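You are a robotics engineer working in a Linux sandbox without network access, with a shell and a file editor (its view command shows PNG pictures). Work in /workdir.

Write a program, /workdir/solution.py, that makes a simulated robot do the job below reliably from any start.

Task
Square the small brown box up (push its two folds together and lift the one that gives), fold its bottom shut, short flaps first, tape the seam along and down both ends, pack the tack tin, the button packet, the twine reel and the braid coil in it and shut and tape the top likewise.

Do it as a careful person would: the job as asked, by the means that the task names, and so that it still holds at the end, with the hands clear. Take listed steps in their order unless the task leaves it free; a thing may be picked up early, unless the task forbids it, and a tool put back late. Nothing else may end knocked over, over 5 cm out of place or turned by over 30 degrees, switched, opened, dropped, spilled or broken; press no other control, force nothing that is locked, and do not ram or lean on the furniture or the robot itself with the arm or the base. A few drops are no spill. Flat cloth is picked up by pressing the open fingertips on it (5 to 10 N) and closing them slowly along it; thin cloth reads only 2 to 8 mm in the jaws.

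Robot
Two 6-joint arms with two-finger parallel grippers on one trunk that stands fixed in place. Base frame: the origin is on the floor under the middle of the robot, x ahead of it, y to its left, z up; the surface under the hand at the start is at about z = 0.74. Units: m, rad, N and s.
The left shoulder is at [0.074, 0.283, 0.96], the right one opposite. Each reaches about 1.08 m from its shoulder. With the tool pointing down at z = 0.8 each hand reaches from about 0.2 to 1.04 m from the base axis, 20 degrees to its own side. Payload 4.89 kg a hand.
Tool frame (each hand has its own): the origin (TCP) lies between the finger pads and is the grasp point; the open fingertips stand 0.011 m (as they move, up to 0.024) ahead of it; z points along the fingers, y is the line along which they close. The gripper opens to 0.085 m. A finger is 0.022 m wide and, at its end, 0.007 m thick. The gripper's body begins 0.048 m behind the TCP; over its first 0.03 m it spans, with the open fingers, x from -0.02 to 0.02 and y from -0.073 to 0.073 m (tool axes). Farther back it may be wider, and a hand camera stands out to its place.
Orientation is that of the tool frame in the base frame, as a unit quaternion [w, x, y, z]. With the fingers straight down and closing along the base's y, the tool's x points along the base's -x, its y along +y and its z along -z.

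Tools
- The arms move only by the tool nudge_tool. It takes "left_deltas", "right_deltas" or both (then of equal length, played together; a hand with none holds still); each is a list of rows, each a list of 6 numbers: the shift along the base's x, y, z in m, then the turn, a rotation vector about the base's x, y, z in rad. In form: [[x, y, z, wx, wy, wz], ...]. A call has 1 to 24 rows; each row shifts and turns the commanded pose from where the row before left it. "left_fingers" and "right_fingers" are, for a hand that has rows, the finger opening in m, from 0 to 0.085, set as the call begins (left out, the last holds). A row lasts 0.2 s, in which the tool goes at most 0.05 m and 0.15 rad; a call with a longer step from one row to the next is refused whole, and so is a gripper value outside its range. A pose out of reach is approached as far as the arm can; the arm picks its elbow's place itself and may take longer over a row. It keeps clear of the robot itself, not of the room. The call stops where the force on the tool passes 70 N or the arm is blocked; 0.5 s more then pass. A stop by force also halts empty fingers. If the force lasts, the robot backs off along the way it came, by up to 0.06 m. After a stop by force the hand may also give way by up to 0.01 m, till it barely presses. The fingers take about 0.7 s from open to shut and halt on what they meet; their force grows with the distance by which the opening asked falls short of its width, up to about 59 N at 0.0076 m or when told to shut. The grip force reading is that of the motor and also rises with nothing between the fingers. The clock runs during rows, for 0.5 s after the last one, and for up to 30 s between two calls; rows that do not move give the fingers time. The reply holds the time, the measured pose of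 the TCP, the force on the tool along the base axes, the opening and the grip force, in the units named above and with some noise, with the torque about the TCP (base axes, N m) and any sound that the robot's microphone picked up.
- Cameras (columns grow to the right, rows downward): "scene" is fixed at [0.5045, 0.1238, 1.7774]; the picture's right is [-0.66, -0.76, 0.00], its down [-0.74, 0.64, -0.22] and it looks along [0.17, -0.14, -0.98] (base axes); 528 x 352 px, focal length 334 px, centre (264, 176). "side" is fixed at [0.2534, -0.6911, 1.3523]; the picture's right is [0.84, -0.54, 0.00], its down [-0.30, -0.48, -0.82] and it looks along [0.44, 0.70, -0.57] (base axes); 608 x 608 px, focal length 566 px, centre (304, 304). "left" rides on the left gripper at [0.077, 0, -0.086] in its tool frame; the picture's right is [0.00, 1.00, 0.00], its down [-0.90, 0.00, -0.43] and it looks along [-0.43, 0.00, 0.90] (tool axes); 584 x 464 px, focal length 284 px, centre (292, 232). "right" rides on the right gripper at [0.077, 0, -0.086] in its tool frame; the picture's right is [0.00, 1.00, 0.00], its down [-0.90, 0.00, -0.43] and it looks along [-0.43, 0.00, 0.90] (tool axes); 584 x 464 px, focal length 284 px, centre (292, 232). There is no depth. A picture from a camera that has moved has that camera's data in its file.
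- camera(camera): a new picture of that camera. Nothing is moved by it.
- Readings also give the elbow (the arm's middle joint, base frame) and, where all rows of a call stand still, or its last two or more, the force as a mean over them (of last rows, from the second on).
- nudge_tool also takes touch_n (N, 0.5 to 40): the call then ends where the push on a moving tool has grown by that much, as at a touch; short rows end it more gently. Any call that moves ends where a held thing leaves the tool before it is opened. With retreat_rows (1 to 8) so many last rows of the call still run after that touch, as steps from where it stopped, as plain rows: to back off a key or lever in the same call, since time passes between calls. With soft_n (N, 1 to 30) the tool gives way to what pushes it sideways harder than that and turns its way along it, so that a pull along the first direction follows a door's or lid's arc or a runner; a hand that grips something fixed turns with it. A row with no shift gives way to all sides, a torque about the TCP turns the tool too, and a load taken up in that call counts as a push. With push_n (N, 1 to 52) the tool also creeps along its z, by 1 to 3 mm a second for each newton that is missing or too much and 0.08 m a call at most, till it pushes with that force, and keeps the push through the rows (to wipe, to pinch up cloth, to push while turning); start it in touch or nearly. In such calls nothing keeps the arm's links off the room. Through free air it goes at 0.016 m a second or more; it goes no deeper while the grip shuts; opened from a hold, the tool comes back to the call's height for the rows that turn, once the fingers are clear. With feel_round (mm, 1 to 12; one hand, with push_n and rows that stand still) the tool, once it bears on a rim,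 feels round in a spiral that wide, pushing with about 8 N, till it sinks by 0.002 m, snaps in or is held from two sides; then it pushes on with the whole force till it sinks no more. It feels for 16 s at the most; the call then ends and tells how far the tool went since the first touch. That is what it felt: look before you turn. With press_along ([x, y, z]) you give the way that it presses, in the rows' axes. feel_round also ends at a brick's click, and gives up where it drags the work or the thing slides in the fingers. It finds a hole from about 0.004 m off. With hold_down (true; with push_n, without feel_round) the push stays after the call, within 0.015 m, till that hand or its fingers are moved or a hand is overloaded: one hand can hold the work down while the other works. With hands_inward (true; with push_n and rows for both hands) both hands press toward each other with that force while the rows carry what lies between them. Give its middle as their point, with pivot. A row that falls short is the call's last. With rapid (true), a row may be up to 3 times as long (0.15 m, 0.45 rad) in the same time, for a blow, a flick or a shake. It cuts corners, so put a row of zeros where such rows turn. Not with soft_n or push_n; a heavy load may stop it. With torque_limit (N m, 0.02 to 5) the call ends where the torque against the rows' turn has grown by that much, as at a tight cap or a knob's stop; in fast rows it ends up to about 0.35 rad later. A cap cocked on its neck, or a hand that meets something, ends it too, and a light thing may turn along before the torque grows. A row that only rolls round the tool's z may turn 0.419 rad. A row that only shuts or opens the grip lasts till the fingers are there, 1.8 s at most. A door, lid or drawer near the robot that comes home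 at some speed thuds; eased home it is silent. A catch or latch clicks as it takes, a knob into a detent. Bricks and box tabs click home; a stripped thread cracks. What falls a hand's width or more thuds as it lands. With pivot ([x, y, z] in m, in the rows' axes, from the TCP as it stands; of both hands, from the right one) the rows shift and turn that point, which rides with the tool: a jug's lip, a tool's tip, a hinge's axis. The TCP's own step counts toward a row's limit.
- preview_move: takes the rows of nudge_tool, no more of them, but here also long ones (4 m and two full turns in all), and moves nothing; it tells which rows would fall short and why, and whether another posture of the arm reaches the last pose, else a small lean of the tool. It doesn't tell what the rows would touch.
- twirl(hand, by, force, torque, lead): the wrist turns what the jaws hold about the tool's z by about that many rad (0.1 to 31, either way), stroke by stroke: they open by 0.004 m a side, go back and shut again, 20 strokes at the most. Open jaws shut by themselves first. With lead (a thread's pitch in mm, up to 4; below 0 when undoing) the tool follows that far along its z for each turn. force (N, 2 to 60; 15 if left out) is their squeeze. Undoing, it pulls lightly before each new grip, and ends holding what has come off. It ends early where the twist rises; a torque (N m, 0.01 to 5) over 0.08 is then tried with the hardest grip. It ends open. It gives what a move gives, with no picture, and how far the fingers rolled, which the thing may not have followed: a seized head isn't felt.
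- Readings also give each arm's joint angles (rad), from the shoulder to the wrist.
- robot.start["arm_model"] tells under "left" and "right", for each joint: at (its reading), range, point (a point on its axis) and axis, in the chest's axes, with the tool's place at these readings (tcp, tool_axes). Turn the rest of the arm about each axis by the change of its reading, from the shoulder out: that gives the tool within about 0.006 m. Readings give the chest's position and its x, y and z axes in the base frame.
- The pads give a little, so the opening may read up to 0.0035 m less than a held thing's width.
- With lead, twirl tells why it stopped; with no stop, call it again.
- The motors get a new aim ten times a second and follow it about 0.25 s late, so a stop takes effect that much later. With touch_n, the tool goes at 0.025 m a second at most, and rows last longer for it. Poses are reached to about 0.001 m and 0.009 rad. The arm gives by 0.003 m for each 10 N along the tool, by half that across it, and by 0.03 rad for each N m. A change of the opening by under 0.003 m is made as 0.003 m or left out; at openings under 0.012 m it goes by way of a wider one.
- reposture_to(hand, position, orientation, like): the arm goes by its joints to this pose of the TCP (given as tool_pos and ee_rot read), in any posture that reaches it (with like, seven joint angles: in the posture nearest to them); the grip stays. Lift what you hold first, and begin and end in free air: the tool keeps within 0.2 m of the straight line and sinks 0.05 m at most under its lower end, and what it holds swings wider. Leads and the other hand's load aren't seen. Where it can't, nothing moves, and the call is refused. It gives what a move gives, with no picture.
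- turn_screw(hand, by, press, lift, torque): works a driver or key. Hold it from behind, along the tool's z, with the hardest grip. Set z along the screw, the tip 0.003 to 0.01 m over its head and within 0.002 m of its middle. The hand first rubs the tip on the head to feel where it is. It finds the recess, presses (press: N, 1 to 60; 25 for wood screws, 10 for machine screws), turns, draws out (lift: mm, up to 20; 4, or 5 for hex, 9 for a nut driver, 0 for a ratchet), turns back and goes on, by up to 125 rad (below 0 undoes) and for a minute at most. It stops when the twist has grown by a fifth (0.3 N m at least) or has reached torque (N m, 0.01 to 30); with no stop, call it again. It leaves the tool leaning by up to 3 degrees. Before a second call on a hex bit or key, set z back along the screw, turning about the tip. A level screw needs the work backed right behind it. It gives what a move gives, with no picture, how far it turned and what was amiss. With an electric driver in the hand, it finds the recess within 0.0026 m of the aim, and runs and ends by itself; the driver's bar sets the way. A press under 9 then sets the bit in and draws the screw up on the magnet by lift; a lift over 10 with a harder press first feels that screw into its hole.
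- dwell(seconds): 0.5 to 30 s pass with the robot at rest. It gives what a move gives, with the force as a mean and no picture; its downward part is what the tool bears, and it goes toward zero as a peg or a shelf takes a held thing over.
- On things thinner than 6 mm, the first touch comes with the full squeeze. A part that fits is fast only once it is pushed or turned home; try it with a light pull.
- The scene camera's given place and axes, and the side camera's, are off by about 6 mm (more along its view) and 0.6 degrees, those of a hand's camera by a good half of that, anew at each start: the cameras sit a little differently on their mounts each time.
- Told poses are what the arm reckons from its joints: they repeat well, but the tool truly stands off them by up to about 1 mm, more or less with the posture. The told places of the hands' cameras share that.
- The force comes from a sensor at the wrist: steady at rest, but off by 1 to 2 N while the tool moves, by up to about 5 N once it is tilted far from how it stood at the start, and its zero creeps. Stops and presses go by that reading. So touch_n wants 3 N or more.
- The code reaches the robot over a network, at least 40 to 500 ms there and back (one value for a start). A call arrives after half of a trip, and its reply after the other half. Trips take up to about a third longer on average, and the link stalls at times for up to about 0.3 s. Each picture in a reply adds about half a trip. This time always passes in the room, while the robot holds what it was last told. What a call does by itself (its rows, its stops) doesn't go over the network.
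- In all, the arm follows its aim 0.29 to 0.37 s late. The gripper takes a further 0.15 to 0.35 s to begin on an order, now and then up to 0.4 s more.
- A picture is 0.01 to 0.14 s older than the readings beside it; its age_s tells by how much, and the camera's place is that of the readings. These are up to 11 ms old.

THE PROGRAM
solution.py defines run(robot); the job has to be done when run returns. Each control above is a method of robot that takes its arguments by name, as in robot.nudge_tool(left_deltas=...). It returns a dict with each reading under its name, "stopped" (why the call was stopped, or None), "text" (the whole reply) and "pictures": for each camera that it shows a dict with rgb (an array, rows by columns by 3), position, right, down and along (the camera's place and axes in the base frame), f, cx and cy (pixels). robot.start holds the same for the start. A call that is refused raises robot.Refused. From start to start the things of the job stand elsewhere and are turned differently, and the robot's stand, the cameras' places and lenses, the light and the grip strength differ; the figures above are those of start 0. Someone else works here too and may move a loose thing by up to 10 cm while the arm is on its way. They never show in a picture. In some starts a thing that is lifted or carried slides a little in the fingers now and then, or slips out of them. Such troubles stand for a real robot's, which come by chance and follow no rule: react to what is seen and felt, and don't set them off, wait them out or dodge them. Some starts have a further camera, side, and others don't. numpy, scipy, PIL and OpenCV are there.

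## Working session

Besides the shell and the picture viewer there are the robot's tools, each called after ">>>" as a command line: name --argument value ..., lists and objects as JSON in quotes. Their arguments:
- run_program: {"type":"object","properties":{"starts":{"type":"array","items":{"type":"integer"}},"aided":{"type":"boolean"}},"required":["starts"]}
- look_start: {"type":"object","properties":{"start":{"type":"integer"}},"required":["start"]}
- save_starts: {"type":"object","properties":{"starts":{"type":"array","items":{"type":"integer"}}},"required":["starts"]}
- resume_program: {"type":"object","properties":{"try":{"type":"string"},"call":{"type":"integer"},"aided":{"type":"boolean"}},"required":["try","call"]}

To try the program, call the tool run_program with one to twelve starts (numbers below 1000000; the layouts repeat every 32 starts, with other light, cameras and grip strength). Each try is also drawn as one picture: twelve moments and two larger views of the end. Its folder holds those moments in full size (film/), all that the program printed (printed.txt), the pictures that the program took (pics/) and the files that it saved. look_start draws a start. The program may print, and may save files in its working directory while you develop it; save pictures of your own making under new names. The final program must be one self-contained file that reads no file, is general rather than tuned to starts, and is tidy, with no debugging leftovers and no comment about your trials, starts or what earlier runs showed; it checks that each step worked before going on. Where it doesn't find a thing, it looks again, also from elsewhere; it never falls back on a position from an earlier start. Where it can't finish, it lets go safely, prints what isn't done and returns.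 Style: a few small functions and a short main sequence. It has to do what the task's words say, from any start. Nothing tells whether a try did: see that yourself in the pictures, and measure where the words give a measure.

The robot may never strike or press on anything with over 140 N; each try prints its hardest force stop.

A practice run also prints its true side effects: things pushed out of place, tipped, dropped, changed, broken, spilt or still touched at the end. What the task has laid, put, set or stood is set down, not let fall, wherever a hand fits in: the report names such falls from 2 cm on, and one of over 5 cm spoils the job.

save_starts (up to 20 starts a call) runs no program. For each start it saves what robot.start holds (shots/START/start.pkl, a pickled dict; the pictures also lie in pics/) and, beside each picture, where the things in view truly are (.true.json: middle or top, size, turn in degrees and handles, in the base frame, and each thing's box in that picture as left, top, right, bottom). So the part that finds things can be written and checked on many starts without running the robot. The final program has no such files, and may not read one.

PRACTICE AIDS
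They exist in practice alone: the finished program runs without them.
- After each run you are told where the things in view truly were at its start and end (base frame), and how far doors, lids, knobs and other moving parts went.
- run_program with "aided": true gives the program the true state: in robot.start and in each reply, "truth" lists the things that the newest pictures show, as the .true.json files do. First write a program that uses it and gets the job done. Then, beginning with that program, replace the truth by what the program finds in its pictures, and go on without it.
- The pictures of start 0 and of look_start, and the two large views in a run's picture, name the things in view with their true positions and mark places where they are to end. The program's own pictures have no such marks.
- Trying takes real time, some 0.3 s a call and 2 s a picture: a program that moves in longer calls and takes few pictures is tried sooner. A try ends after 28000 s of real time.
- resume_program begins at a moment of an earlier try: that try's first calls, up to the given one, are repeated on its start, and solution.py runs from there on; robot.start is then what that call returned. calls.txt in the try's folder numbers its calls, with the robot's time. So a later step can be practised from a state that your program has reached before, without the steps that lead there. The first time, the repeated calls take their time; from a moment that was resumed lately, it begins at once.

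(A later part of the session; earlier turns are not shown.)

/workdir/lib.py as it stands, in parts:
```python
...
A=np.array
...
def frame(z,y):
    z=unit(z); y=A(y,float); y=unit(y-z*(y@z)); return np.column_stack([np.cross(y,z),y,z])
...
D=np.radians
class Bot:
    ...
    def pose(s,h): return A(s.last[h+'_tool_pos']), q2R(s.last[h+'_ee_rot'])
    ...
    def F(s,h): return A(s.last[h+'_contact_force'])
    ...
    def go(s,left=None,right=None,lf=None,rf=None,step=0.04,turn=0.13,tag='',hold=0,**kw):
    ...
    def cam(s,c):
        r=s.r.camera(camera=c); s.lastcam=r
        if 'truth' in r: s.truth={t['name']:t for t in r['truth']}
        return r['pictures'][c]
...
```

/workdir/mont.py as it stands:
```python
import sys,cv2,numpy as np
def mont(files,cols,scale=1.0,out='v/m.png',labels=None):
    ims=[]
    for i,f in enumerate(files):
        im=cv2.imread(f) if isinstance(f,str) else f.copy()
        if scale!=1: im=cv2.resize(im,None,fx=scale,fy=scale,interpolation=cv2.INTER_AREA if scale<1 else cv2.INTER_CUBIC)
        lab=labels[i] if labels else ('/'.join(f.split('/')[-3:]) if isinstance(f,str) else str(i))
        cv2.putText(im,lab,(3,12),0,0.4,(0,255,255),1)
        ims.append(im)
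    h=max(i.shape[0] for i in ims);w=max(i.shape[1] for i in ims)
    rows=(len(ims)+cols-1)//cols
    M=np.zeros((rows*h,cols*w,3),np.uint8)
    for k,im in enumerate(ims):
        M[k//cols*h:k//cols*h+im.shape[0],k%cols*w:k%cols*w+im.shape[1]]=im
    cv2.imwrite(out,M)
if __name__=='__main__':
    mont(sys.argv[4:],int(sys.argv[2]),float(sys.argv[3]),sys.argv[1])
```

View /workdir/v/a.png

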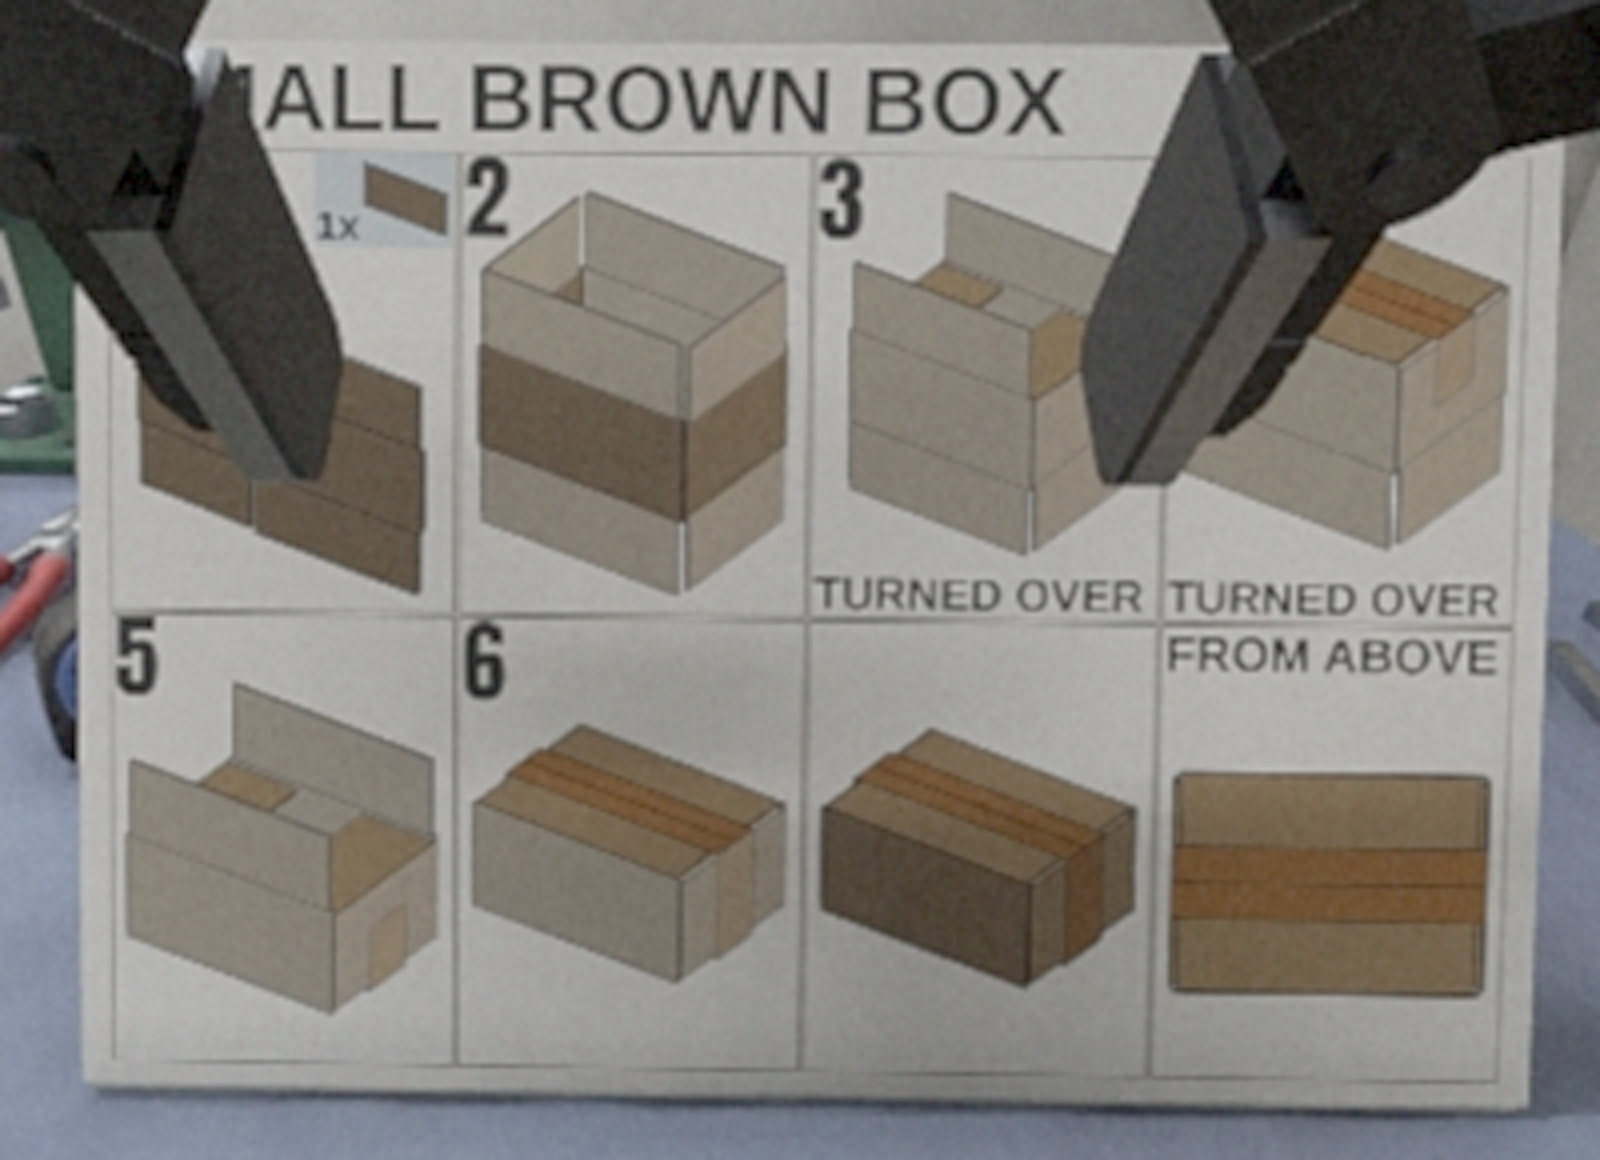

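View /workdir/v/b.png

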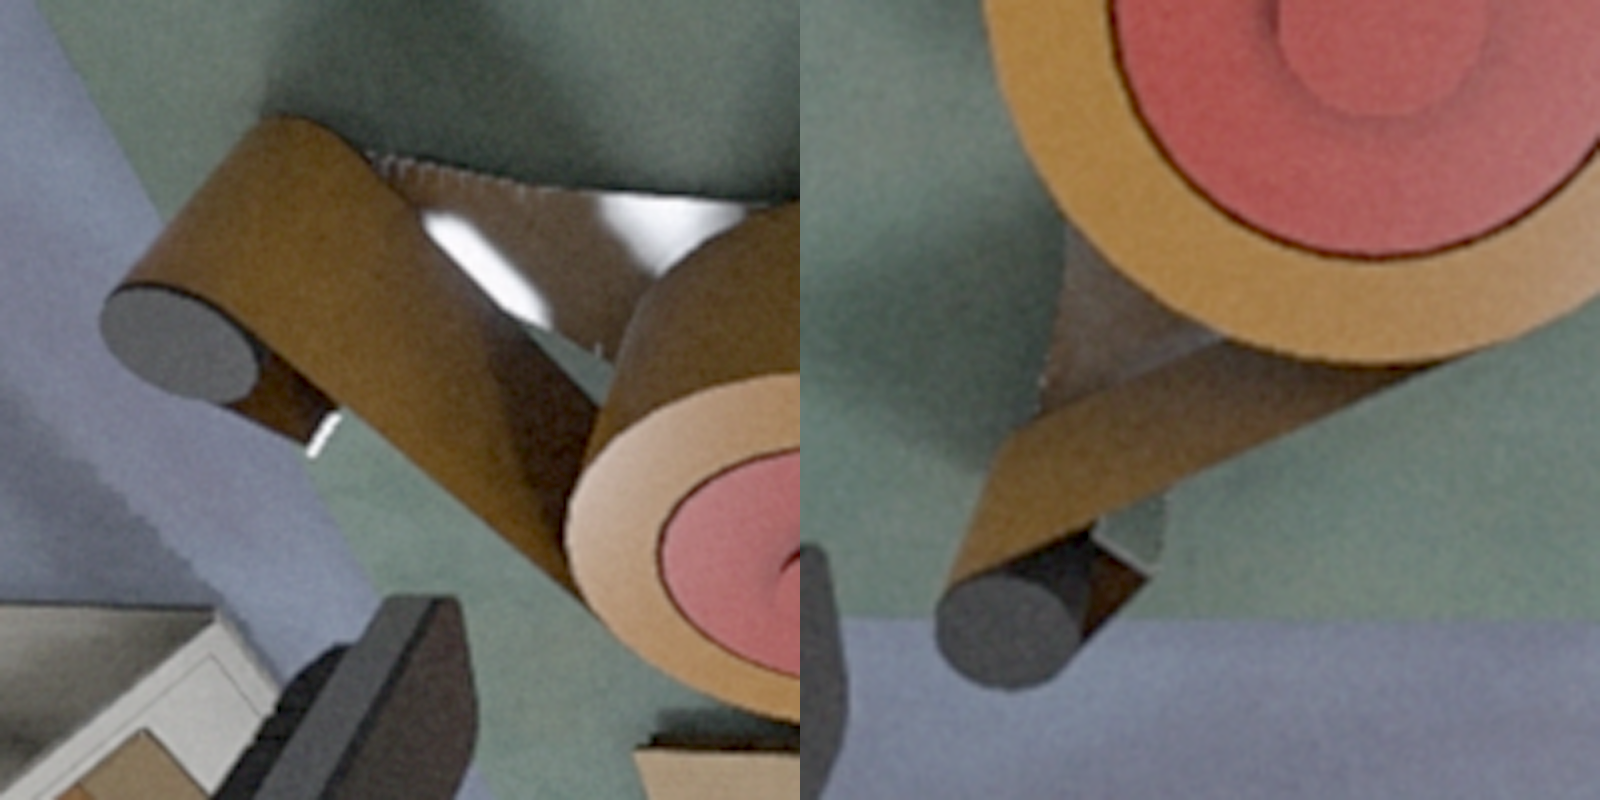

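```bash
cd /workdir; cat >> lib.py <<'E'
def T(b):
    t=b.last.get('truth',[]); return {x['name'].replace('small brown box','B').strip():x for x in t}
def summ(b,tag=''):
    t=T(b); s=''
    for n,x in t.items():
        if 'now' in x: s+=' %s=%.0f'%(''.join(w[0] if w not in('bottom','back') else {'bottom':'b','back':'k'}[w] for w in n.split()[1:3]),x['now'])
    x=t.get('B'); 
    if x: s+=' | B %s yaw %s tilt %s'%(x['centre'],x['yaw'],x['tilt'])
    x=t.get('B inside')
    if x: s+=' | in %s %s'%(x.get('top'),x.get('yaw'))
    print('   TR',tag,s)
E
cat > solution.py <<'E'
import sys,os
sys.path.insert(0,'/workdir')
from lib import *
def run(robot):
    b=Bot(robot); summ(b)
    c=A([0.725,-0.21,0]); z0=0.746
    lean=D(25)
    RL=frame([0,-np.sin(lean),-np.cos(lean)],[1,0,0]); print(RL)
    RR=frame([0,0,-1],[-1,0,0]); print(RR)
    pl=c+[0,0.1+0.022,z0+0.04]; pr=c+[0,-0.24-0.022,z0+0.04]
    b.go(left=(pl+[0,0,0.1],RL),right=(pr+[0,0,0.1],RR),lf=0.05,rf=0.05)
    b.go(left=(pl,RL),right=(pr,RR))
    b.go(left=(pl-[0,0,0.04],RL),touch_n=3,step=0.004,tag='touch')
    b.go(right=(pr-[0,0,0.04],RR),touch_n=3,step=0.004,tag='touch')
    pl=b.pose('left')[0]+[0,0,0.002]; pr=b.pose('right')[0]+[0,0,0.002]
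    b.go(left=(pl,RL),right=(pr,RR))
    b.cam('side'); b.cam('left'); b.cam('right');b.cam('scene')
    for i in range(12):
        pl=pl-[0,0.002,0]; pr=pr+[0,0.002,0]
        b.go(left=(pl,RL),right=(pr,RR),hold=2); summ(b)
        if b.F('right')[1]<-12: break
    b.cam('side')
E
```

```text
(no output)
```

>>> run_program --starts '[5]' --aided true

```text
start 5: the program ran to its end; ended at 24 s after 20 calls; force stops 0; side effects: trim carton right is still touched; trim carton back is still touched; trim carton left is still touched; picture: runs/005_start5/film.png
truly, at the start (base frame, m): small brown box middle [0.725, -0.21, 0.748], turned -90.0 degrees; tack tin middle [0.617, 0.068, 0.761], turned 115.0 degrees; small brown box inside top [0.683, -0.21, 0.819], turned -90.0 degrees; button packet middle [0.72, 0.11, 0.761], turned -90.0 degrees; twine reel middle [0.845, 0.021, 0.765], turned 82.0 degrees; braid coil middle [0.867, 0.107, 0.758], turned -62.0 degrees; small brown box back wall middle [0.725, -0.35, 0.757], turned to 178.0 degrees (shut 90.0, open 0.0); small brown box back bottom flap middle [0.641, -0.35, 0.757], turned to 0.0 degrees (shut 90.0, open 0.0); small brown box back top flap middle [0.809, -0.35, 0.757], turned to 0.0 degrees (shut 90.0, open 0.0); packing board middle [0.73, -0.28, 0.743], turned -90.0 degrees; red tape gun middle [0.728, -0.605, 0.775], turned 0.0 degrees; small brown box front bottom flap middle [0.641, -0.21, 0.748], turned to 0.0 degrees (shut 90.0, open 0.0); small brown box left wall middle [0.725, -0.18, 0.754], turned to 2.0 degrees (shut 90.0, open 0.0); small brown box left bottom flap middle [0.645, -0.18, 0.754], turned to 0.0 degrees (shut 90.0, open 0.0); small brown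 box front top flap middle [0.809, -0.21, 0.748], turned to 0.0 degrees (shut 90.0, open 0.0); small brown box left top flap middle [0.805, -0.18, 0.754], turned to 0.0 degrees (shut 90.0, open 0.0)
truly, at the end (base frame, m): small brown box middle [0.725, -0.205, 0.748], turned -90.0 degrees; tack tin middle [0.617, 0.068, 0.761], turned 115.0 degrees; small brown box inside top [0.683, -0.205, 0.819], turned -90.0 degrees; button packet middle [0.72, 0.11, 0.761], turned -90.0 degrees; twine reel middle [0.845, 0.021, 0.765], turned 82.0 degrees; braid coil middle [0.867, 0.107, 0.758], turned -62.0 degrees; small brown box left wall middle [0.726, -0.175, 0.754], turned to 2.0 degrees (shut 90.0, open 0.0); small brown box right wall middle [0.725, -0.376, 0.75], turned to 2.0 degrees (shut 90.0, open 0.0); small brown box left bottom flap middle [0.646, -0.175, 0.754], turned to 0.0 degrees (shut 90.0, open 0.0); small brown box left top flap middle [0.805, -0.175, 0.754], turned to 0.0 degrees (shut 90.0, open 0.0); small brown box back wall middle [0.725, -0.345, 0.757], turned to 178.0 degrees (shut 90.0, open 0.0); small brown box right top flap middle [0.805, -0.376, 0.75], turned to -0.0 degrees (shut 90.0, open 0.0); small brown box right bottom flap middle [0.645, -0.375, 0.75], turned to -0.0 degrees (shut 90.0, open 0.0); small brown box front bottom flap middle [0.642, -0.205, 0.748], turned to 0.0 degrees (shut 90.0, open 0.0); small brown box front top flap middle [0.809, -0.206, 0.748], turned to 0.0 degrees (shut 90.0, open 0.0); small brown box back top flap middle [0.809, -0.346, 0.757], turned to 0.0 degrees (shut 90.0, open 0.0)
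truly, parts that move: small brown box back wall turns from 90 (shut) to 0 (open) degrees: 178 at the start, 178 to 178 on the way, 178 at the end; small brown box back bottom flap turns from 90 (shut) to 0 (open) degrees: 0 at the start, 0 to 0 on the way, 0 at the end; small brown box back top flap turns from 90 (shut) to 0 (open) degrees: 0 at the start, 0 to 0 on the way, 0 at the end; small brown box front bottom flap turns from 90 (shut) to 0 (open) degrees: 0 at the start, 0 to 0 on the way, 0 at the end; small brown box left wall turns from 90 (shut) to 0 (open) degrees: 2 at the start, 2 to 2 on the way, 2 at the end; small brown box left bottom flap turns from 90 (shut) to 0 (open) degrees: 0 at the start, 0 to 0 on the way, 0 at the end; small brown box front top flap turns from 90 (shut) to 0 (open) degrees: 0 at the start, 0 to 0 on the way, 0 at the end; small brown box left top flap turns from 90 (shut) to 0 (open) degrees: 0 at the start, 0 to 0 on the way, 0 at the end
.2 -0.1]/0.008 F=[ 0.9 -0.8 -0.4] w=0.0504 g=0
   TR   rw=2 lw=2 kw=178 rt=-0 lb=0 rb=-0 lt=0 kt=0 kb=0 fb=0 | B [0.725, -0.21, 0.748] yaw -90.0 tilt 0 | in [0.683, -0.21, 0.819] -90.0
t=16.1  | l p=[ 0.7247 -0.0957  0.7713] err=[-0.3 -0.2 -0.4]/0.003 F=[ 1.1 -0.5 -0.8] w=0.0504 g=0 | r p=[ 0.7254 -0.4633  0.7687] err=[-0.2  0.2 -0.1]/0.008 F=[-0.4 -0.4  0.1] w=0.0504 g=0
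   TR   rw=2 lw=2 kw=178 rt=-0 lb=0 rb=-0 lt=0 kt=0 kb=0 fb=0 | B [0.725, -0.21, 0.748] yaw -90.0 tilt 0 | in [0.683, -0.21, 0.819] -90.0
t=17.5  | l p=[ 0.7247 -0.0976  0.7716] err=[-0.3 -0.1 -0.1]/0.003 F=[ 0.9 -0.8 -0.9] w=0.0504 g=0 | r p=[ 0.7255 -0.4613  0.7691] err=[-0.1  0.2  0.3]/0.008 F=[ 0.1 -0.9 -0.2] w=0.0504 g=0
   TR   rw=2 lw=2 kw=178 rt=-0 lb=0 rb=-0 lt=0 kt=0 kb=0 fb=0 ft=0 | B [0.725, -0.21, 0.748] yaw -90.0 tilt 0 | in [0.683, -0.21, 0.819] -90.0
t=18.8  | l p=[ 0.7248 -0.0996  0.772 ] err=[-0.2 -0.1  0.3]/0.003 F=[ 0.9 -0.3 -0.6] w=0.0504 g=0 | r p=[ 0.7257 -0.4596  0.7692] err=[ 0.1 -0.1  0.4]/0.008 F=[ 0.  -0.7  0.2] w=0.0504 g=0
   TR   lw=2 rw=2 kw=178 lb=0 lt=0 rt=-0 rb=-0 fb=0 kt=0 ft=0 kb=0 | B [0.725, -0.209, 0.748] yaw -90.0 tilt 0 | in [0.683, -0.208, 0.819] -90.0
t=20.2  | l p=[ 0.7251 -0.1009  0.7725] err=[0.1 0.6 0.8]/0.003 F=[0.7 2.4 0.7] w=0.0504 g=0 | r p=[ 0.7253 -0.4587  0.7694] err=[-0.3 -1.2  0.6]/0.004 F=[-0.2 -4.   0. ] w=0.0504 g=0
   TR   lw=2 rw=2 lb=0 kw=178 lt=0 rt=-0 rb=-0 fb=0 ft=0 kt=0 kb=0 | B [0.725, -0.208, 0.748] yaw -90.0 tilt 0 | in [0.683, -0.208, 0.819] -90.0
t=21.5  | l p=[ 0.7255 -0.1014  0.773 ] err=[0.5 2.1 1.3]/0.003 F=[0.2 4.4 2.7] w=0.0504 g=1 | r p=[ 0.725  -0.4577  0.7695] err=[-0.6 -2.2  0.7]/0.008 F=[ 0.5 -7.   0.7] w=0.0504 g=0
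   TR   lw=2 rw=2 lb=0 kw=178 lt=0 rt=-0 rb=-0 fb=0 ft=0 kt=0 kb=0 | B [0.725, -0.207, 0.748] yaw -90.0 tilt 0 | in [0.683, -0.207, 0.819] -90.0
t=22.9  | l p=[ 0.7255 -0.103   0.7741] err=[0.5 2.5 2.4]/0.005 F=[0.7 6.6 3.7] w=0.0504 g=1 | r p=[ 0.7249 -0.4568  0.7695] err=[-0.7 -3.3  0.7]/0.008 F=[ 0.2 -9.4  1.9] w=0.0504 g=0
   TR   lw=2 rw=2 lb=0 lt=0 kw=178 rt=-0 rb=-0 fb=0 ft=0 kt=0 kb=0 | B [0.725, -0.206, 0.748] yaw -90.0 tilt 0 | in [0.683, -0.206, 0.819] -90.0
t=24.2  | l p=[ 0.7259 -0.1045  0.7749] err=[0.9 3.  3.2]/0.008 F=[0.2 9.3 5.4] w=0.0508 g=2 | r p=[ 0.7256 -0.4562  0.7694] err=[ 0.  -4.7  0.6]/0.010 F=[ -0.3 -13.1   0.1] w=0.0504 g=0
   TR   lw=2 rw=2 lb=0 lt=0 kw=178 rt=-0 rb=-0 fb=0 ft=0 kt=0 kb=0 | B [0.725, -0.205, 0.748] yaw -90.0 tilt 0 | in [0.683, -0.205, 0.819] -90.0
```

```bash
cd /workdir; head -12 runs/005_start5/printed.txt | cut -c1-220; ls runs/005_start5/pics; python3 mont.py v/a.png 3 1 $(ls runs/005_start5/pics/*.png | tail -5) runs/005_start5/film/11*
```

```text
   TR   kw=178 kb=0 kt=0 fb=0 lw=2 lb=0 ft=0 lt=0 | B [0.725, -0.21, 0.748] yaw -90.0 tilt 0 | in [0.683, -0.21, 0.819] -90.0
[[ 0.      1.      0.    ]
 [ 0.9063  0.     -0.4226]
 [-0.4226  0.     -0.9063]]
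[[-0. -1.  0.]
 [-1.  0.  0.]
 [-0.  0. -1.]]
t=3.4  | l p=[ 0.7249 -0.0884  0.8857] err=[-0.1 -0.4 -0.3]/0.003 F=[ 0.8 -0.9 -0.7] w=0.0504 g=0 | r p=[ 0.7256 -0.4713  0.8859] err=[ 0.6  0.7 -0.1]/0.007 F=[ 0.1 -0.8 -0.2] w=0.0504 g=0
t=4.9  | l p=[ 0.7249 -0.0875  0.7855] err=[-0.1  0.5 -0.5]/0.003 F=[ 0.7 -0.6 -0.6] w=0.0504 g=0 | r p=[ 0.7252 -0.4713  0.7859] err=[ 0.2  0.7 -0.1]/0.007 F=[ 0.  -0.5  0.3] w=0.0504 g=0
t=6.9 touch | l p=[ 0.7251 -0.0874  0.7696] err=[0. 0. 0.]/0.000 F=[ 1.2 -0.4  0.3] w=0.0504 g=0 STOP: stopped in row 7 (left hand): the force on the tool changed by as much as was asked; the commanded pose now lies on t
t=9.0 touch | r p=[ 0.7256 -0.4715  0.7668] err=[0. 0. 0.]/0.000 F=[-0.1 -0.2 -0.2] w=0.0504 g=0 STOP: stopped in row 8 (right hand): the force on the tool changed by as much as was asked; the commanded pose now lies on 
t=10.0  | l p=[ 0.7251 -0.0876  0.7717] err=[ 0.1 -0.1  0. ]/0.003 F=[ 0.8 -0.4 -0.9] w=0.0504 g=0 | r p=[ 0.7256 -0.4715  0.769 ] err=[0.  0.  0.2]/0.008 F=[ 0.1 -0.1 -0.5] w=0.0504 g=0
000_left.json
000_left.png
000_right.json
000_right.png
000_scene.json
000_scene.png
000_side.json
000_side.png
007_side.json
007_side.png
008_left.json
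008_left.png
009_right.json
009_right.png
010_scene.json
010_scene.png
023_side.json
023_side.png
```

View /workdir/v/a.png

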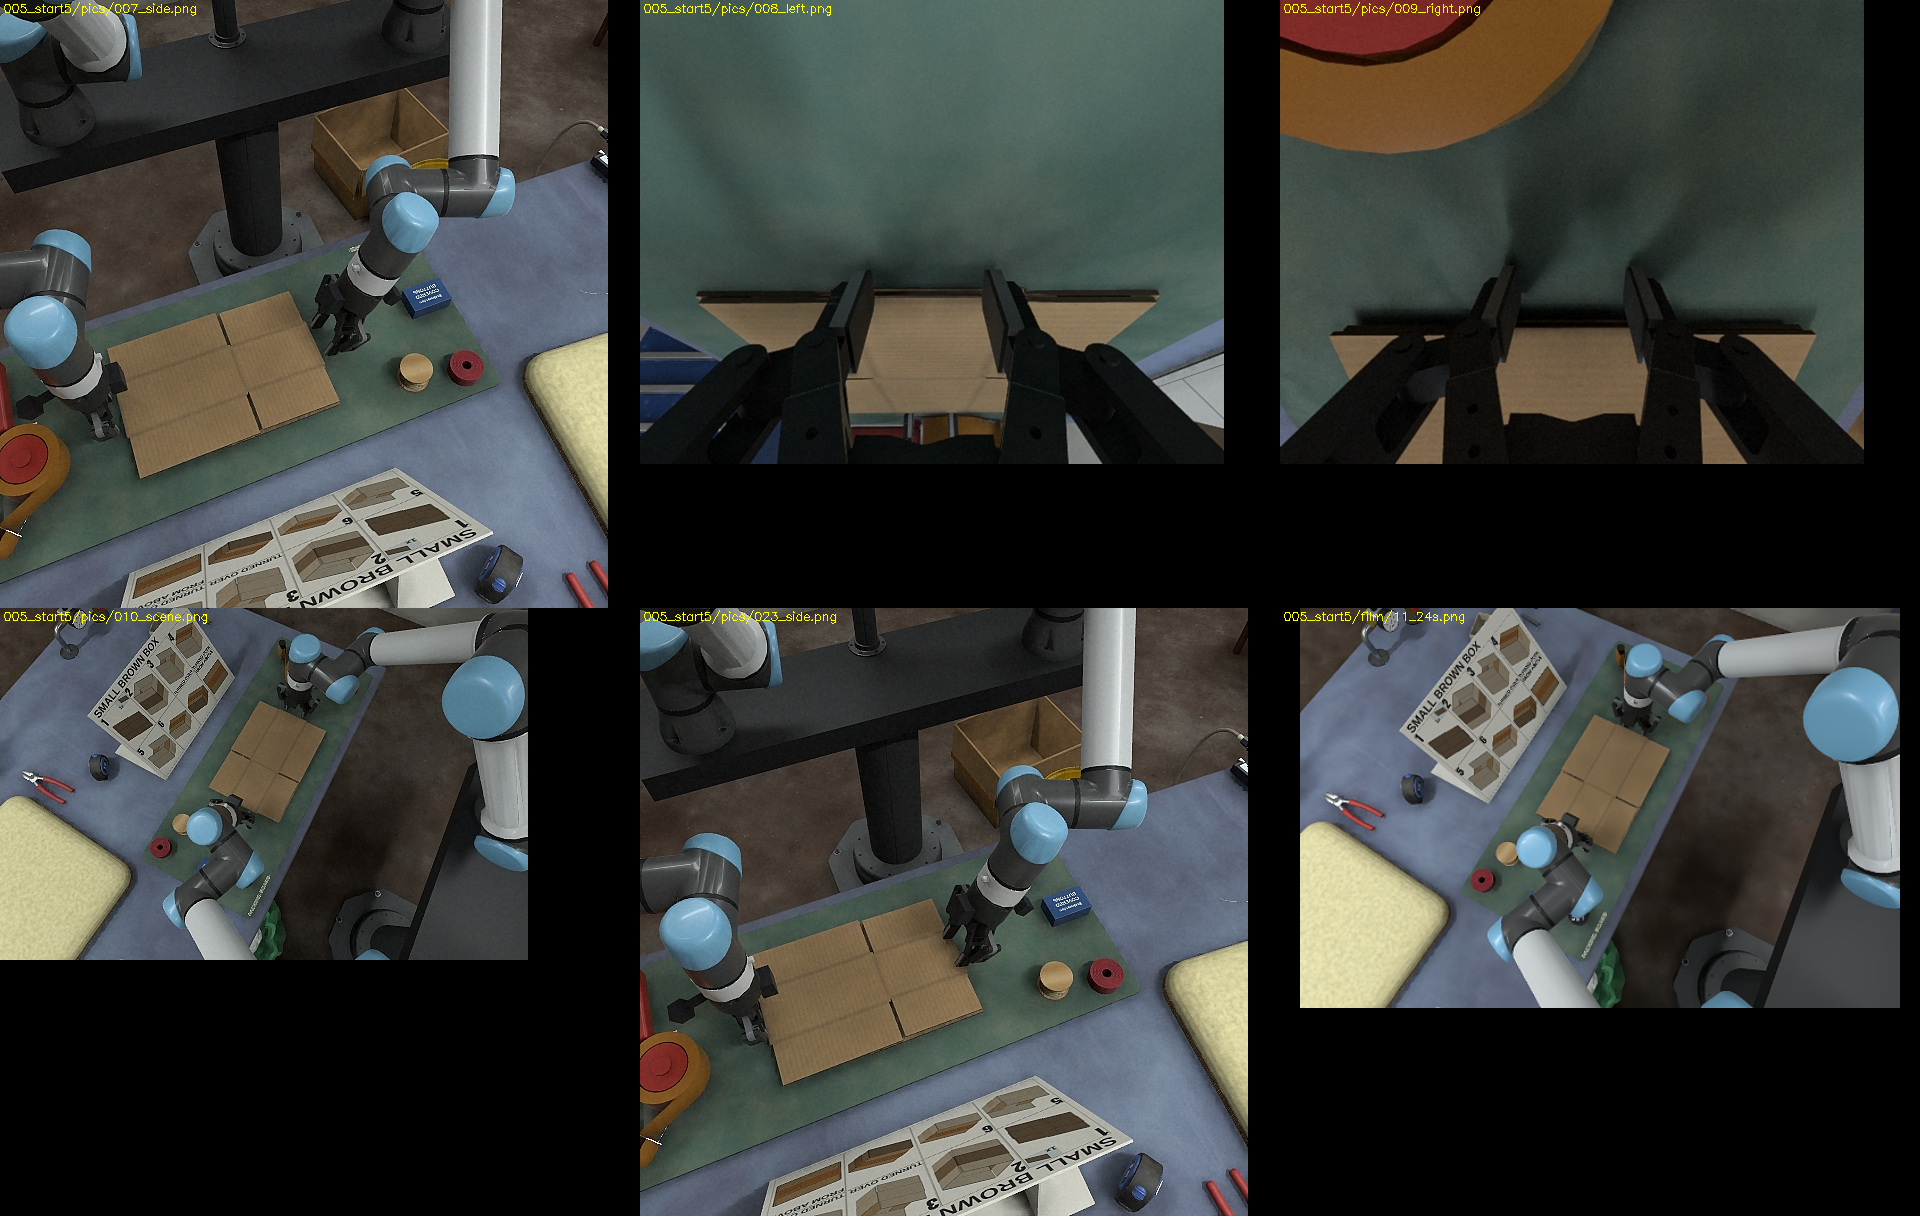

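```bash
cd /workdir; cat >> lib.py <<'E'
import builtins
_log=open('log.txt','w')
def print(*a): builtins.print(*a,file=_log,flush=True)
E
cat > solution.py <<'E'
import sys,os
sys.path.insert(0,'/workdir')
from lib import *
def run(robot):
    b=Bot(robot); summ(b)
    p0,RR=b.pose('right'); p0=A([0.7256,-0.4515,0.769]); b.cmd['right']=(p0,RR)
    def at(a): return p0+[0,0.14*(1-np.cos(D(a))),0.14*np.sin(D(a))]
    a0=0
    for a1 in (10,20,40,60,80,90):
        b.go(right=[(at(a),RR) for a in np.arange(a0+2.5,a1+1,2.5)],hold=2,tag=str(a1)); a0=a1; summ(b); print(b.F('left'))
    b.cam('side')
    p=b.pose('right')[0]
    b.go(right=(p+[0,-0.03,0],RR),step=0.005,hold=2); summ(b)
    b.go(right=(p+[0,-0.07,0],RR),step=0.005,hold=2); summ(b)
    b.go(right=(p+[0,-0.12,0],RR),step=0.005,hold=2); summ(b)
    b.last=robot.dwell(seconds=10); summ(b)
    b.cam('side')
E
```

```text
(no output)
```

>>> resume_program --try "runs/005_start5" --call 19 --aided true

```text
start 5: the program ran to its end; ended at 59 s after 12 calls; force stops 1, the hardest at 71 N; side effects: none; picture: runs/006_start5/film.png
truly, at the start (base frame, m): small brown box middle [0.725, -0.21, 0.748], turned -90.0 degrees; tack tin middle [0.617, 0.068, 0.761], turned 115.0 degrees; small brown box inside top [0.683, -0.21, 0.819], turned -90.0 degrees; button packet middle [0.72, 0.11, 0.761], turned -90.0 degrees; twine reel middle [0.845, 0.021, 0.765], turned 82.0 degrees; braid coil middle [0.867, 0.107, 0.758], turned -62.0 degrees; small brown box back wall middle [0.725, -0.35, 0.757], turned to 178.0 degrees (shut 90.0, open 0.0); small brown box back bottom flap middle [0.641, -0.35, 0.757], turned to 0.0 degrees (shut 90.0, open 0.0); small brown box back top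 flap middle [0.809, -0.35, 0.757], turned to 0.0 degrees (shut 90.0, open 0.0); packing board middle [0.73, -0.28, 0.743], turned -90.0 degrees; red tape gun middle [0.728, -0.605, 0.775], turned 0.0 degrees; small brown box front bottom flap middle [0.641, -0.21, 0.748], turned to 0.0 degrees (shut 90.0, open 0.0); small brown box left wall middle [0.725, -0.18, 0.754], turned to 2.0 degrees (shut 90.0, open 0.0); small brown box left bottom flap middle [0.645, -0.18, 0.754], turned to 0.0 degrees (shut 90.0, open 0.0); small brown box front top flap middle [0.809, -0.21, 0.748], turned to 0.0 degrees (shut 90.0, open 0.0); small brown box left top flap middle [0.805, -0.18, 0.754], turned to 0.0 degrees (shut 90.0, open 0.0)
truly, at the end (base frame, m): small brown box middle [0.729, -0.158, 0.748], turned -91.0 degrees; tack tin middle [0.617, 0.068, 0.761], turned 115.0 degrees; small brown box inside top [0.687, -0.157, 0.82], turned -91.0 degrees; button packet middle [0.72, 0.11, 0.761], turned -90.0 degrees; twine reel middle [0.845, 0.021, 0.765], turned 82.0 degrees; braid coil middle [0.867, 0.107, 0.758], turned -62.0 degrees; small brown box left wall middle [0.73, -0.128, 0.754], turned to 2.0 degrees (shut 90.0, open 0.0); small brown box left bottom flap middle [0.65, -0.126, 0.754], turned to 0.1 degrees (shut 90.0, open 0.0); small brown box left top flap middle [0.81, -0.129, 0.754], turned to 0.1 degrees (shut 90.0, open 0.0); small brown box front bottom flap middle [0.646, -0.156, 0.748], turned to -0.0 degrees (shut 90.0, open 0.0); small brown box front top flap middle [0.813, -0.159, 0.748], turned to -0.0 degrees (shut 90.0, open 0.0); packing board middle [0.73, -0.28, 0.743], turned -90.0 degrees; small brown box right wall middle [0.727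, -0.328, 0.75], turned to 2.0 degrees (shut 90.0, open 0.0); small brown box back wall middle [0.727, -0.298, 0.757], turned to 178.0 degrees (shut 90.0, open 0.0); small brown box right top flap middle [0.807, -0.329, 0.75], turned to -0.1 degrees (shut 90.0, open 0.0); small brown box right bottom flap middle [0.647, -0.326, 0.75], turned to -0.1 degrees (shut 90.0, open 0.0)
truly, parts that move: small brown box back wall turns from 90 (shut) to 0 (open) degrees: 178 at the start, 178 to 178 on the way, 178 at the end; small brown box back bottom flap turns from 90 (shut) to 0 (open) degrees: 0 at the start, 0 to 0.3 on the way, 0.3 at the end; small brown box back top flap turns from 90 (shut) to 0 (open) degrees: 0 at the start, 0 to 0.3 on the way, 0.3 at the end; small brown box front bottom flap turns from 90 (shut) to 0 (open) degrees: 0 at the start, -0.1 to 0 on the way, -0 at the end; small brown box left wall turns from 90 (shut) to 0 (open) degrees: 2 at the start, 2 to 2.1 on the way, 2 at the end; small brown box left bottom flap turns from 90 (shut) to 0 (open) degrees: 0 at the start, 0 to 0.1 on the way, 0.1 at the end; small brown box front top flap turns from 90 (shut) to 0 (open) degrees: 0 at the start, -0.1 to 0 on the way, -0 at the end; small brown box left top flap turns from 90 (shut) to 0 (open) degrees: 0 at the start, 0 to 0.1 on the way, 0.1 at the end
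```

```bash
cd /workdir; cut -c1-200 runs/006_start5/log.txt; cat runs/006_start5/calls.txt | tail -14
```

```text
   TR   lw=2 lb=0 lt=0 kw=178 fb=0 ft=0 kt=0 kb=0 | B [0.725, -0.205, 0.748] yaw -90.0 tilt 0 | in [0.683, -0.205, 0.819] -90.0
t=26.2 10 | r p=[ 0.7254 -0.4539  0.7937] err=[-0.2 -4.5  0.4]/0.003 F=[  0.2 -13.9  -0.3] w=0.0504 g=0
   TR   lw=2 lb=0 lt=0 kw=178 fb=0 ft=0 kt=0 kb=0 | B [0.726, -0.204, 0.755] yaw -90.0 tilt 4 | in [0.683, -0.199, 0.826] -90.0
[ 0.4 11.8  5.7]
t=28.2 20 | r p=[ 0.7253 -0.4484  0.818 ] err=[-0.3 -5.3  1.1]/0.006 F=[ -0.2 -18.1   1.5] w=0.0504 g=0
   TR   lw=2 lb=0 lt=0 kw=178 fb=0 ft=0 kt=0 kb=0 | B [0.726, -0.201, 0.762] yaw -90.0 tilt 8 | in [0.684, -0.191, 0.833] -90.0
[-0.1 12.4  7.2]
t=31.6 40 | r p=[ 0.7253 -0.4255  0.8612] err=[-0.3 -6.8  2.2]/0.007 F=[  1.  -19.2   3. ] w=0.0504 g=0
   TR   lw=2 lb=0 lt=0 kw=178 fb=0 ft=0 kt=0 kb=0 | B [0.726, -0.185, 0.775] yaw -90.0 tilt 16 | in [0.684, -0.165, 0.844] -90.0
[-3.3 13.7 15.7]
t=35.0 60 | r p=[ 0.7268 -0.3964  0.8973] err=[  1.2 -14.9   7.1]/0.027 F=[  0.1 -42.3  13.5] w=0.0512 g=2
   TR   lw=2 lb=0 lt=0 fb=0 ft=0 kw=178 kt=0 kb=0 | B [0.728, -0.166, 0.785] yaw -90.0 tilt 22 | in [0.686, -0.138, 0.852] -90.0
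[-2.2 29.8 23.4]
t=36.7 80 | r p=[ 0.7284 -0.3821  0.9114] err=[0. 0. 0.]/0.000 F=[ 0.  -1.4  0.8] w=0.0492 g=0 STOP: stopped in row 6 (right hand): the force on the tool passed its limit at 71 N (the readings are fro
   TR   lw=2 lb=0 lt=0 fb=-0 ft=-0 kw=178 kt=0 kb=0 | B [0.729, -0.158, 0.749] yaw -91.0 tilt 1 | in [0.687, -0.158, 0.821] -91.0
[ 0.7 -0.9 -1.8]
t=38.9 90 | r p=[ 0.7261 -0.3128  0.9099] err=[ 0.5 -1.3  0.9]/0.003 F=[ 0.2 -0.8 -0.5] w=0.0496 g=0
   TR   lw=2 lb=0 lt=0 fb=-0 ft=-0 kw=178 kb=0 kt=0 | B [0.729, -0.158, 0.748] yaw -91.0 tilt 0 | in [0.687, -0.157, 0.82] -91.0
[ 1.2 -1.  -0.7]
t=41.6  | r p=[ 0.7264 -0.3441  0.9105] err=[ 0.3 -1.3  0.6]/0.003 F=[-0.1  0.2 -0.4] w=0.0496 g=0
   TR   lw=2 lb=0 lt=0 fb=-0 ft=-0 kw=178 kb=0 kt=0 | B [0.729, -0.158, 0.748] yaw -91.0 tilt 0 | in [0.687, -0.157, 0.82] -91.0
t=44.6  | r p=[ 0.7264 -0.384   0.9108] err=[ 0.3 -1.2  0.9]/0.003 F=[-0.8  0.3  0.1] w=0.0496 g=0
   TR   lw=2 lb=0 lt=0 fb=-0 ft=-0 kw=178 kt=0 kb=0 | B [0.729, -0.158, 0.748] yaw -91.0 tilt 0 | in [0.687, -0.157, 0.82] -91.0
t=47.8  | r p=[ 0.7263 -0.4339  0.9106] err=[ 0.2 -1.1  0.7]/0.003 F=[-0.6  0.8 -0.7] w=0.0496 g=0
   TR   lw=2 lb=0 lt=0 fb=-0 ft=-0 kw=178 kt=0 kb=0 | B [0.729, -0.158, 0.748] yaw -91.0 tilt 0 | in [0.687, -0.157, 0.82] -91.0
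   TR   lw=2 lb=0 lt=0 fb=-0 ft=-0 kw=178 kt=0 kb=0 | B [0.729, -0.158, 0.748] yaw -91.0 tilt 0 | in [0.687, -0.157, 0.82] -91.0
18 22.9 s nudge_tool
19 24.2 s nudge_tool
20 26.2 s nudge_tool
21 28.2 s nudge_tool
22 31.6 s nudge_tool
23 35.0 s nudge_tool
24 36.7 s nudge_tool
25 38.9 s nudge_tool
26 39.0 s camera
27 41.6 s nudge_tool
28 44.6 s nudge_tool
29 47.8 s nudge_tool
30 58.4 s dwell
31 58.5 s camera
```

```bash
cd /workdir; sed -i "s/'%s=%.0f'/'%s=%.1f'/; s/ %s=%.0f/ %s=%.1f/" lib.py; cat > solution.py <<'E'
import sys,os
sys.path.insert(0,'/workdir')
from lib import *
def run(robot):
    b=Bot(robot); summ(b)
    c=A([0.725,-0.21,0]); z0=0.746
    RL=frame([0,0,-1],[1,0,0])
    RR=frame([0,0,-1],[-1,0,0])
    pl=c+[0,0.1+0.018,z0+0.0225]; pr=c+[0,-0.24-0.018,z0+0.0225]
    b.go(left=[(pl+[0,0,0.1],RL),(pl,RL)],right=[(pr+[0,0,0.1],RR),(pr,RR)],lf=0.05,rf=0.05)
    pl=pl-[0,0.006,0]; pr=pr+[0,0.006,0]
    for i in range(9):
        pl=pl-[0,0.002,0]; pr=pr+[0,0.002,0]
        b.go(left=(pl,RL),right=(pr,RR),hold=2); summ(b)
        if b.F('right')[1]<-45: break
    for i in range(6):
        pr=pr+[0,0.0002,0.002]
        b.go(right=(pr,RR),hold=2); summ(b)
E
```

```text
(no output)
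```

>>> run_program --starts '[5]' --aided true

```text
start 5: the program ran to its end; ended at 24 s after 16 calls; force stops 0; side effects: trim carton is still touched; trim carton right is still touched; trim carton back is still touched; trim carton left is still touched; picture: runs/007_start5/film.png
truly, at the start (base frame, m): small brown box middle [0.725, -0.21, 0.748], turned -90.0 degrees; tack tin middle [0.617, 0.068, 0.761], turned 115.0 degrees; small brown box inside top [0.683, -0.21, 0.819], turned -90.0 degrees; button packet middle [0.72, 0.11, 0.761], turned -90.0 degrees; twine reel middle [0.845, 0.021, 0.765], turned 82.0 degrees; braid coil middle [0.867, 0.107, 0.758], turned -62.0 degrees; small brown box back wall middle [0.725, -0.35, 0.757], turned to 178.0 degrees (shut 90.0, open 0.0); small brown box back bottom flap middle [0.641, -0.35, 0.757], turned to 0.0 degrees (shut 90.0, open 0.0); small brown box back top flap middle [0.809, -0.35, 0.757], turned to 0.0 degrees (shut 90.0, open 0.0); packing board middle [0.73, -0.28, 0.743], turned -90.0 degrees; red tape gun middle [0.728, -0.605, 0.775], turned 0.0 degrees; small brown box front bottom flap middle [0.641, -0.21, 0.748], turned to 0.0 degrees (shut 90.0, open 0.0); small brown box left wall middle [0.725, -0.18, 0.754], turned to 2.0 degrees (shut 90.0, open 0.0); small brown box left bottom flap middle [0.645, -0.18, 0.754], turned to 0.0 degrees (shut 90.0, open 0.0); small brown box front top flap middle [0.809, -0.21, 0.748], turned to 0.0 degrees (shut 90.0, open 0.0); small brown box left top flap middle [0.805, -0.18, 0.754], turned to 0.0 degrees (shut 90.0, open 0.0)
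truly, at the end (base frame, m): small brown box middle [0.728, -0.21, 0.748], turned -90.0 degrees; tack tin middle [0.617, 0.068, 0.761], turned 115.0 degrees; small brown box inside top [0.686, -0.21, 0.819], turned -90.0 degrees; button packet middle [0.72, 0.11, 0.761], turned -90.0 degrees; twine reel middle [0.845, 0.021, 0.765], turned 82.0 degrees; braid coil middle [0.867, 0.107, 0.758], turned -62.0 degrees; small brown box left wall middle [0.728, -0.179, 0.762], turned to 8.3 degrees (shut 90.0, open 0.0); small brown box right wall middle [0.726, -0.38, 0.758], turned to 8.3 degrees (shut 90.0, open 0.0); small brown box back wall middle [0.727, -0.348, 0.772], turned to 171.7 degrees (shut 90.0, open 0.0); small brown box left bottom flap middle [0.648, -0.178, 0.762], turned to 0.0 degrees (shut 90.0, open 0.0); small brown box left top flap middle [0.808, -0.179, 0.762], turned to 0.0 degrees (shut 90.0, open 0.0); small brown box right top flap middle [0.806, -0.38, 0.758], turned to -0.0 degrees (shut 90.0, open 0.0); small brown box right bottom flap middle [0.646, -0.379, 0.758], turned to -0.0 degrees (shut 90.0, open 0.0); small brown box back top flap middle [0.81, -0.349, 0.772], turned to 0.0 degrees (shut 90.0, open 0.0); small brown box back bottom flap middle [0.643, -0.348, 0.772], turned to 0.0 degrees (shut 90.0, open 0.0); small brown box front bottom flap middle [0.644, -0.209, 0.748], turned to 0.0 degrees (shut 90.0, open 0.0)
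truly, parts that move: small brown box back wall turns from 90 (shut) to 0 (open) degrees: 178 at the start, 171.7 to 178 on the way, 171.7 at the end; small brown box back bottom flap turns from 90 (shut) to 0 (open) degrees: 0 at the start, 0 to 0 on the way, 0 at the end; small brown box back top flap turns from 90 (shut) to 0 (open) degrees: 0 at the start, 0 to 0 on the way, 0 at the end; small brown box front bottom flap turns from 90 (shut) to 0 (open) degrees: 0 at the start, 0 to 0 on the way, 0 at the end; small brown box left wall turns from 90 (shut) to 0 (open) degrees: 2 at the start, 2 to 8.3 on the way, 8.3 at the end; small brown box left bottom flap turns from 90 (shut) to 0 (open) degrees: 0 at the start, 0 to 0 on the way, 0 at the end; small brown box front top flap turns from 90 (shut) to 0 (open) degrees: 0 at the start, 0 to 0 on the way, 0 at the end; small brown box left top flap turns from 90 (shut) to 0 (open) degrees: 0 at the start, 0 to 0 on the way, 0 at the end
```

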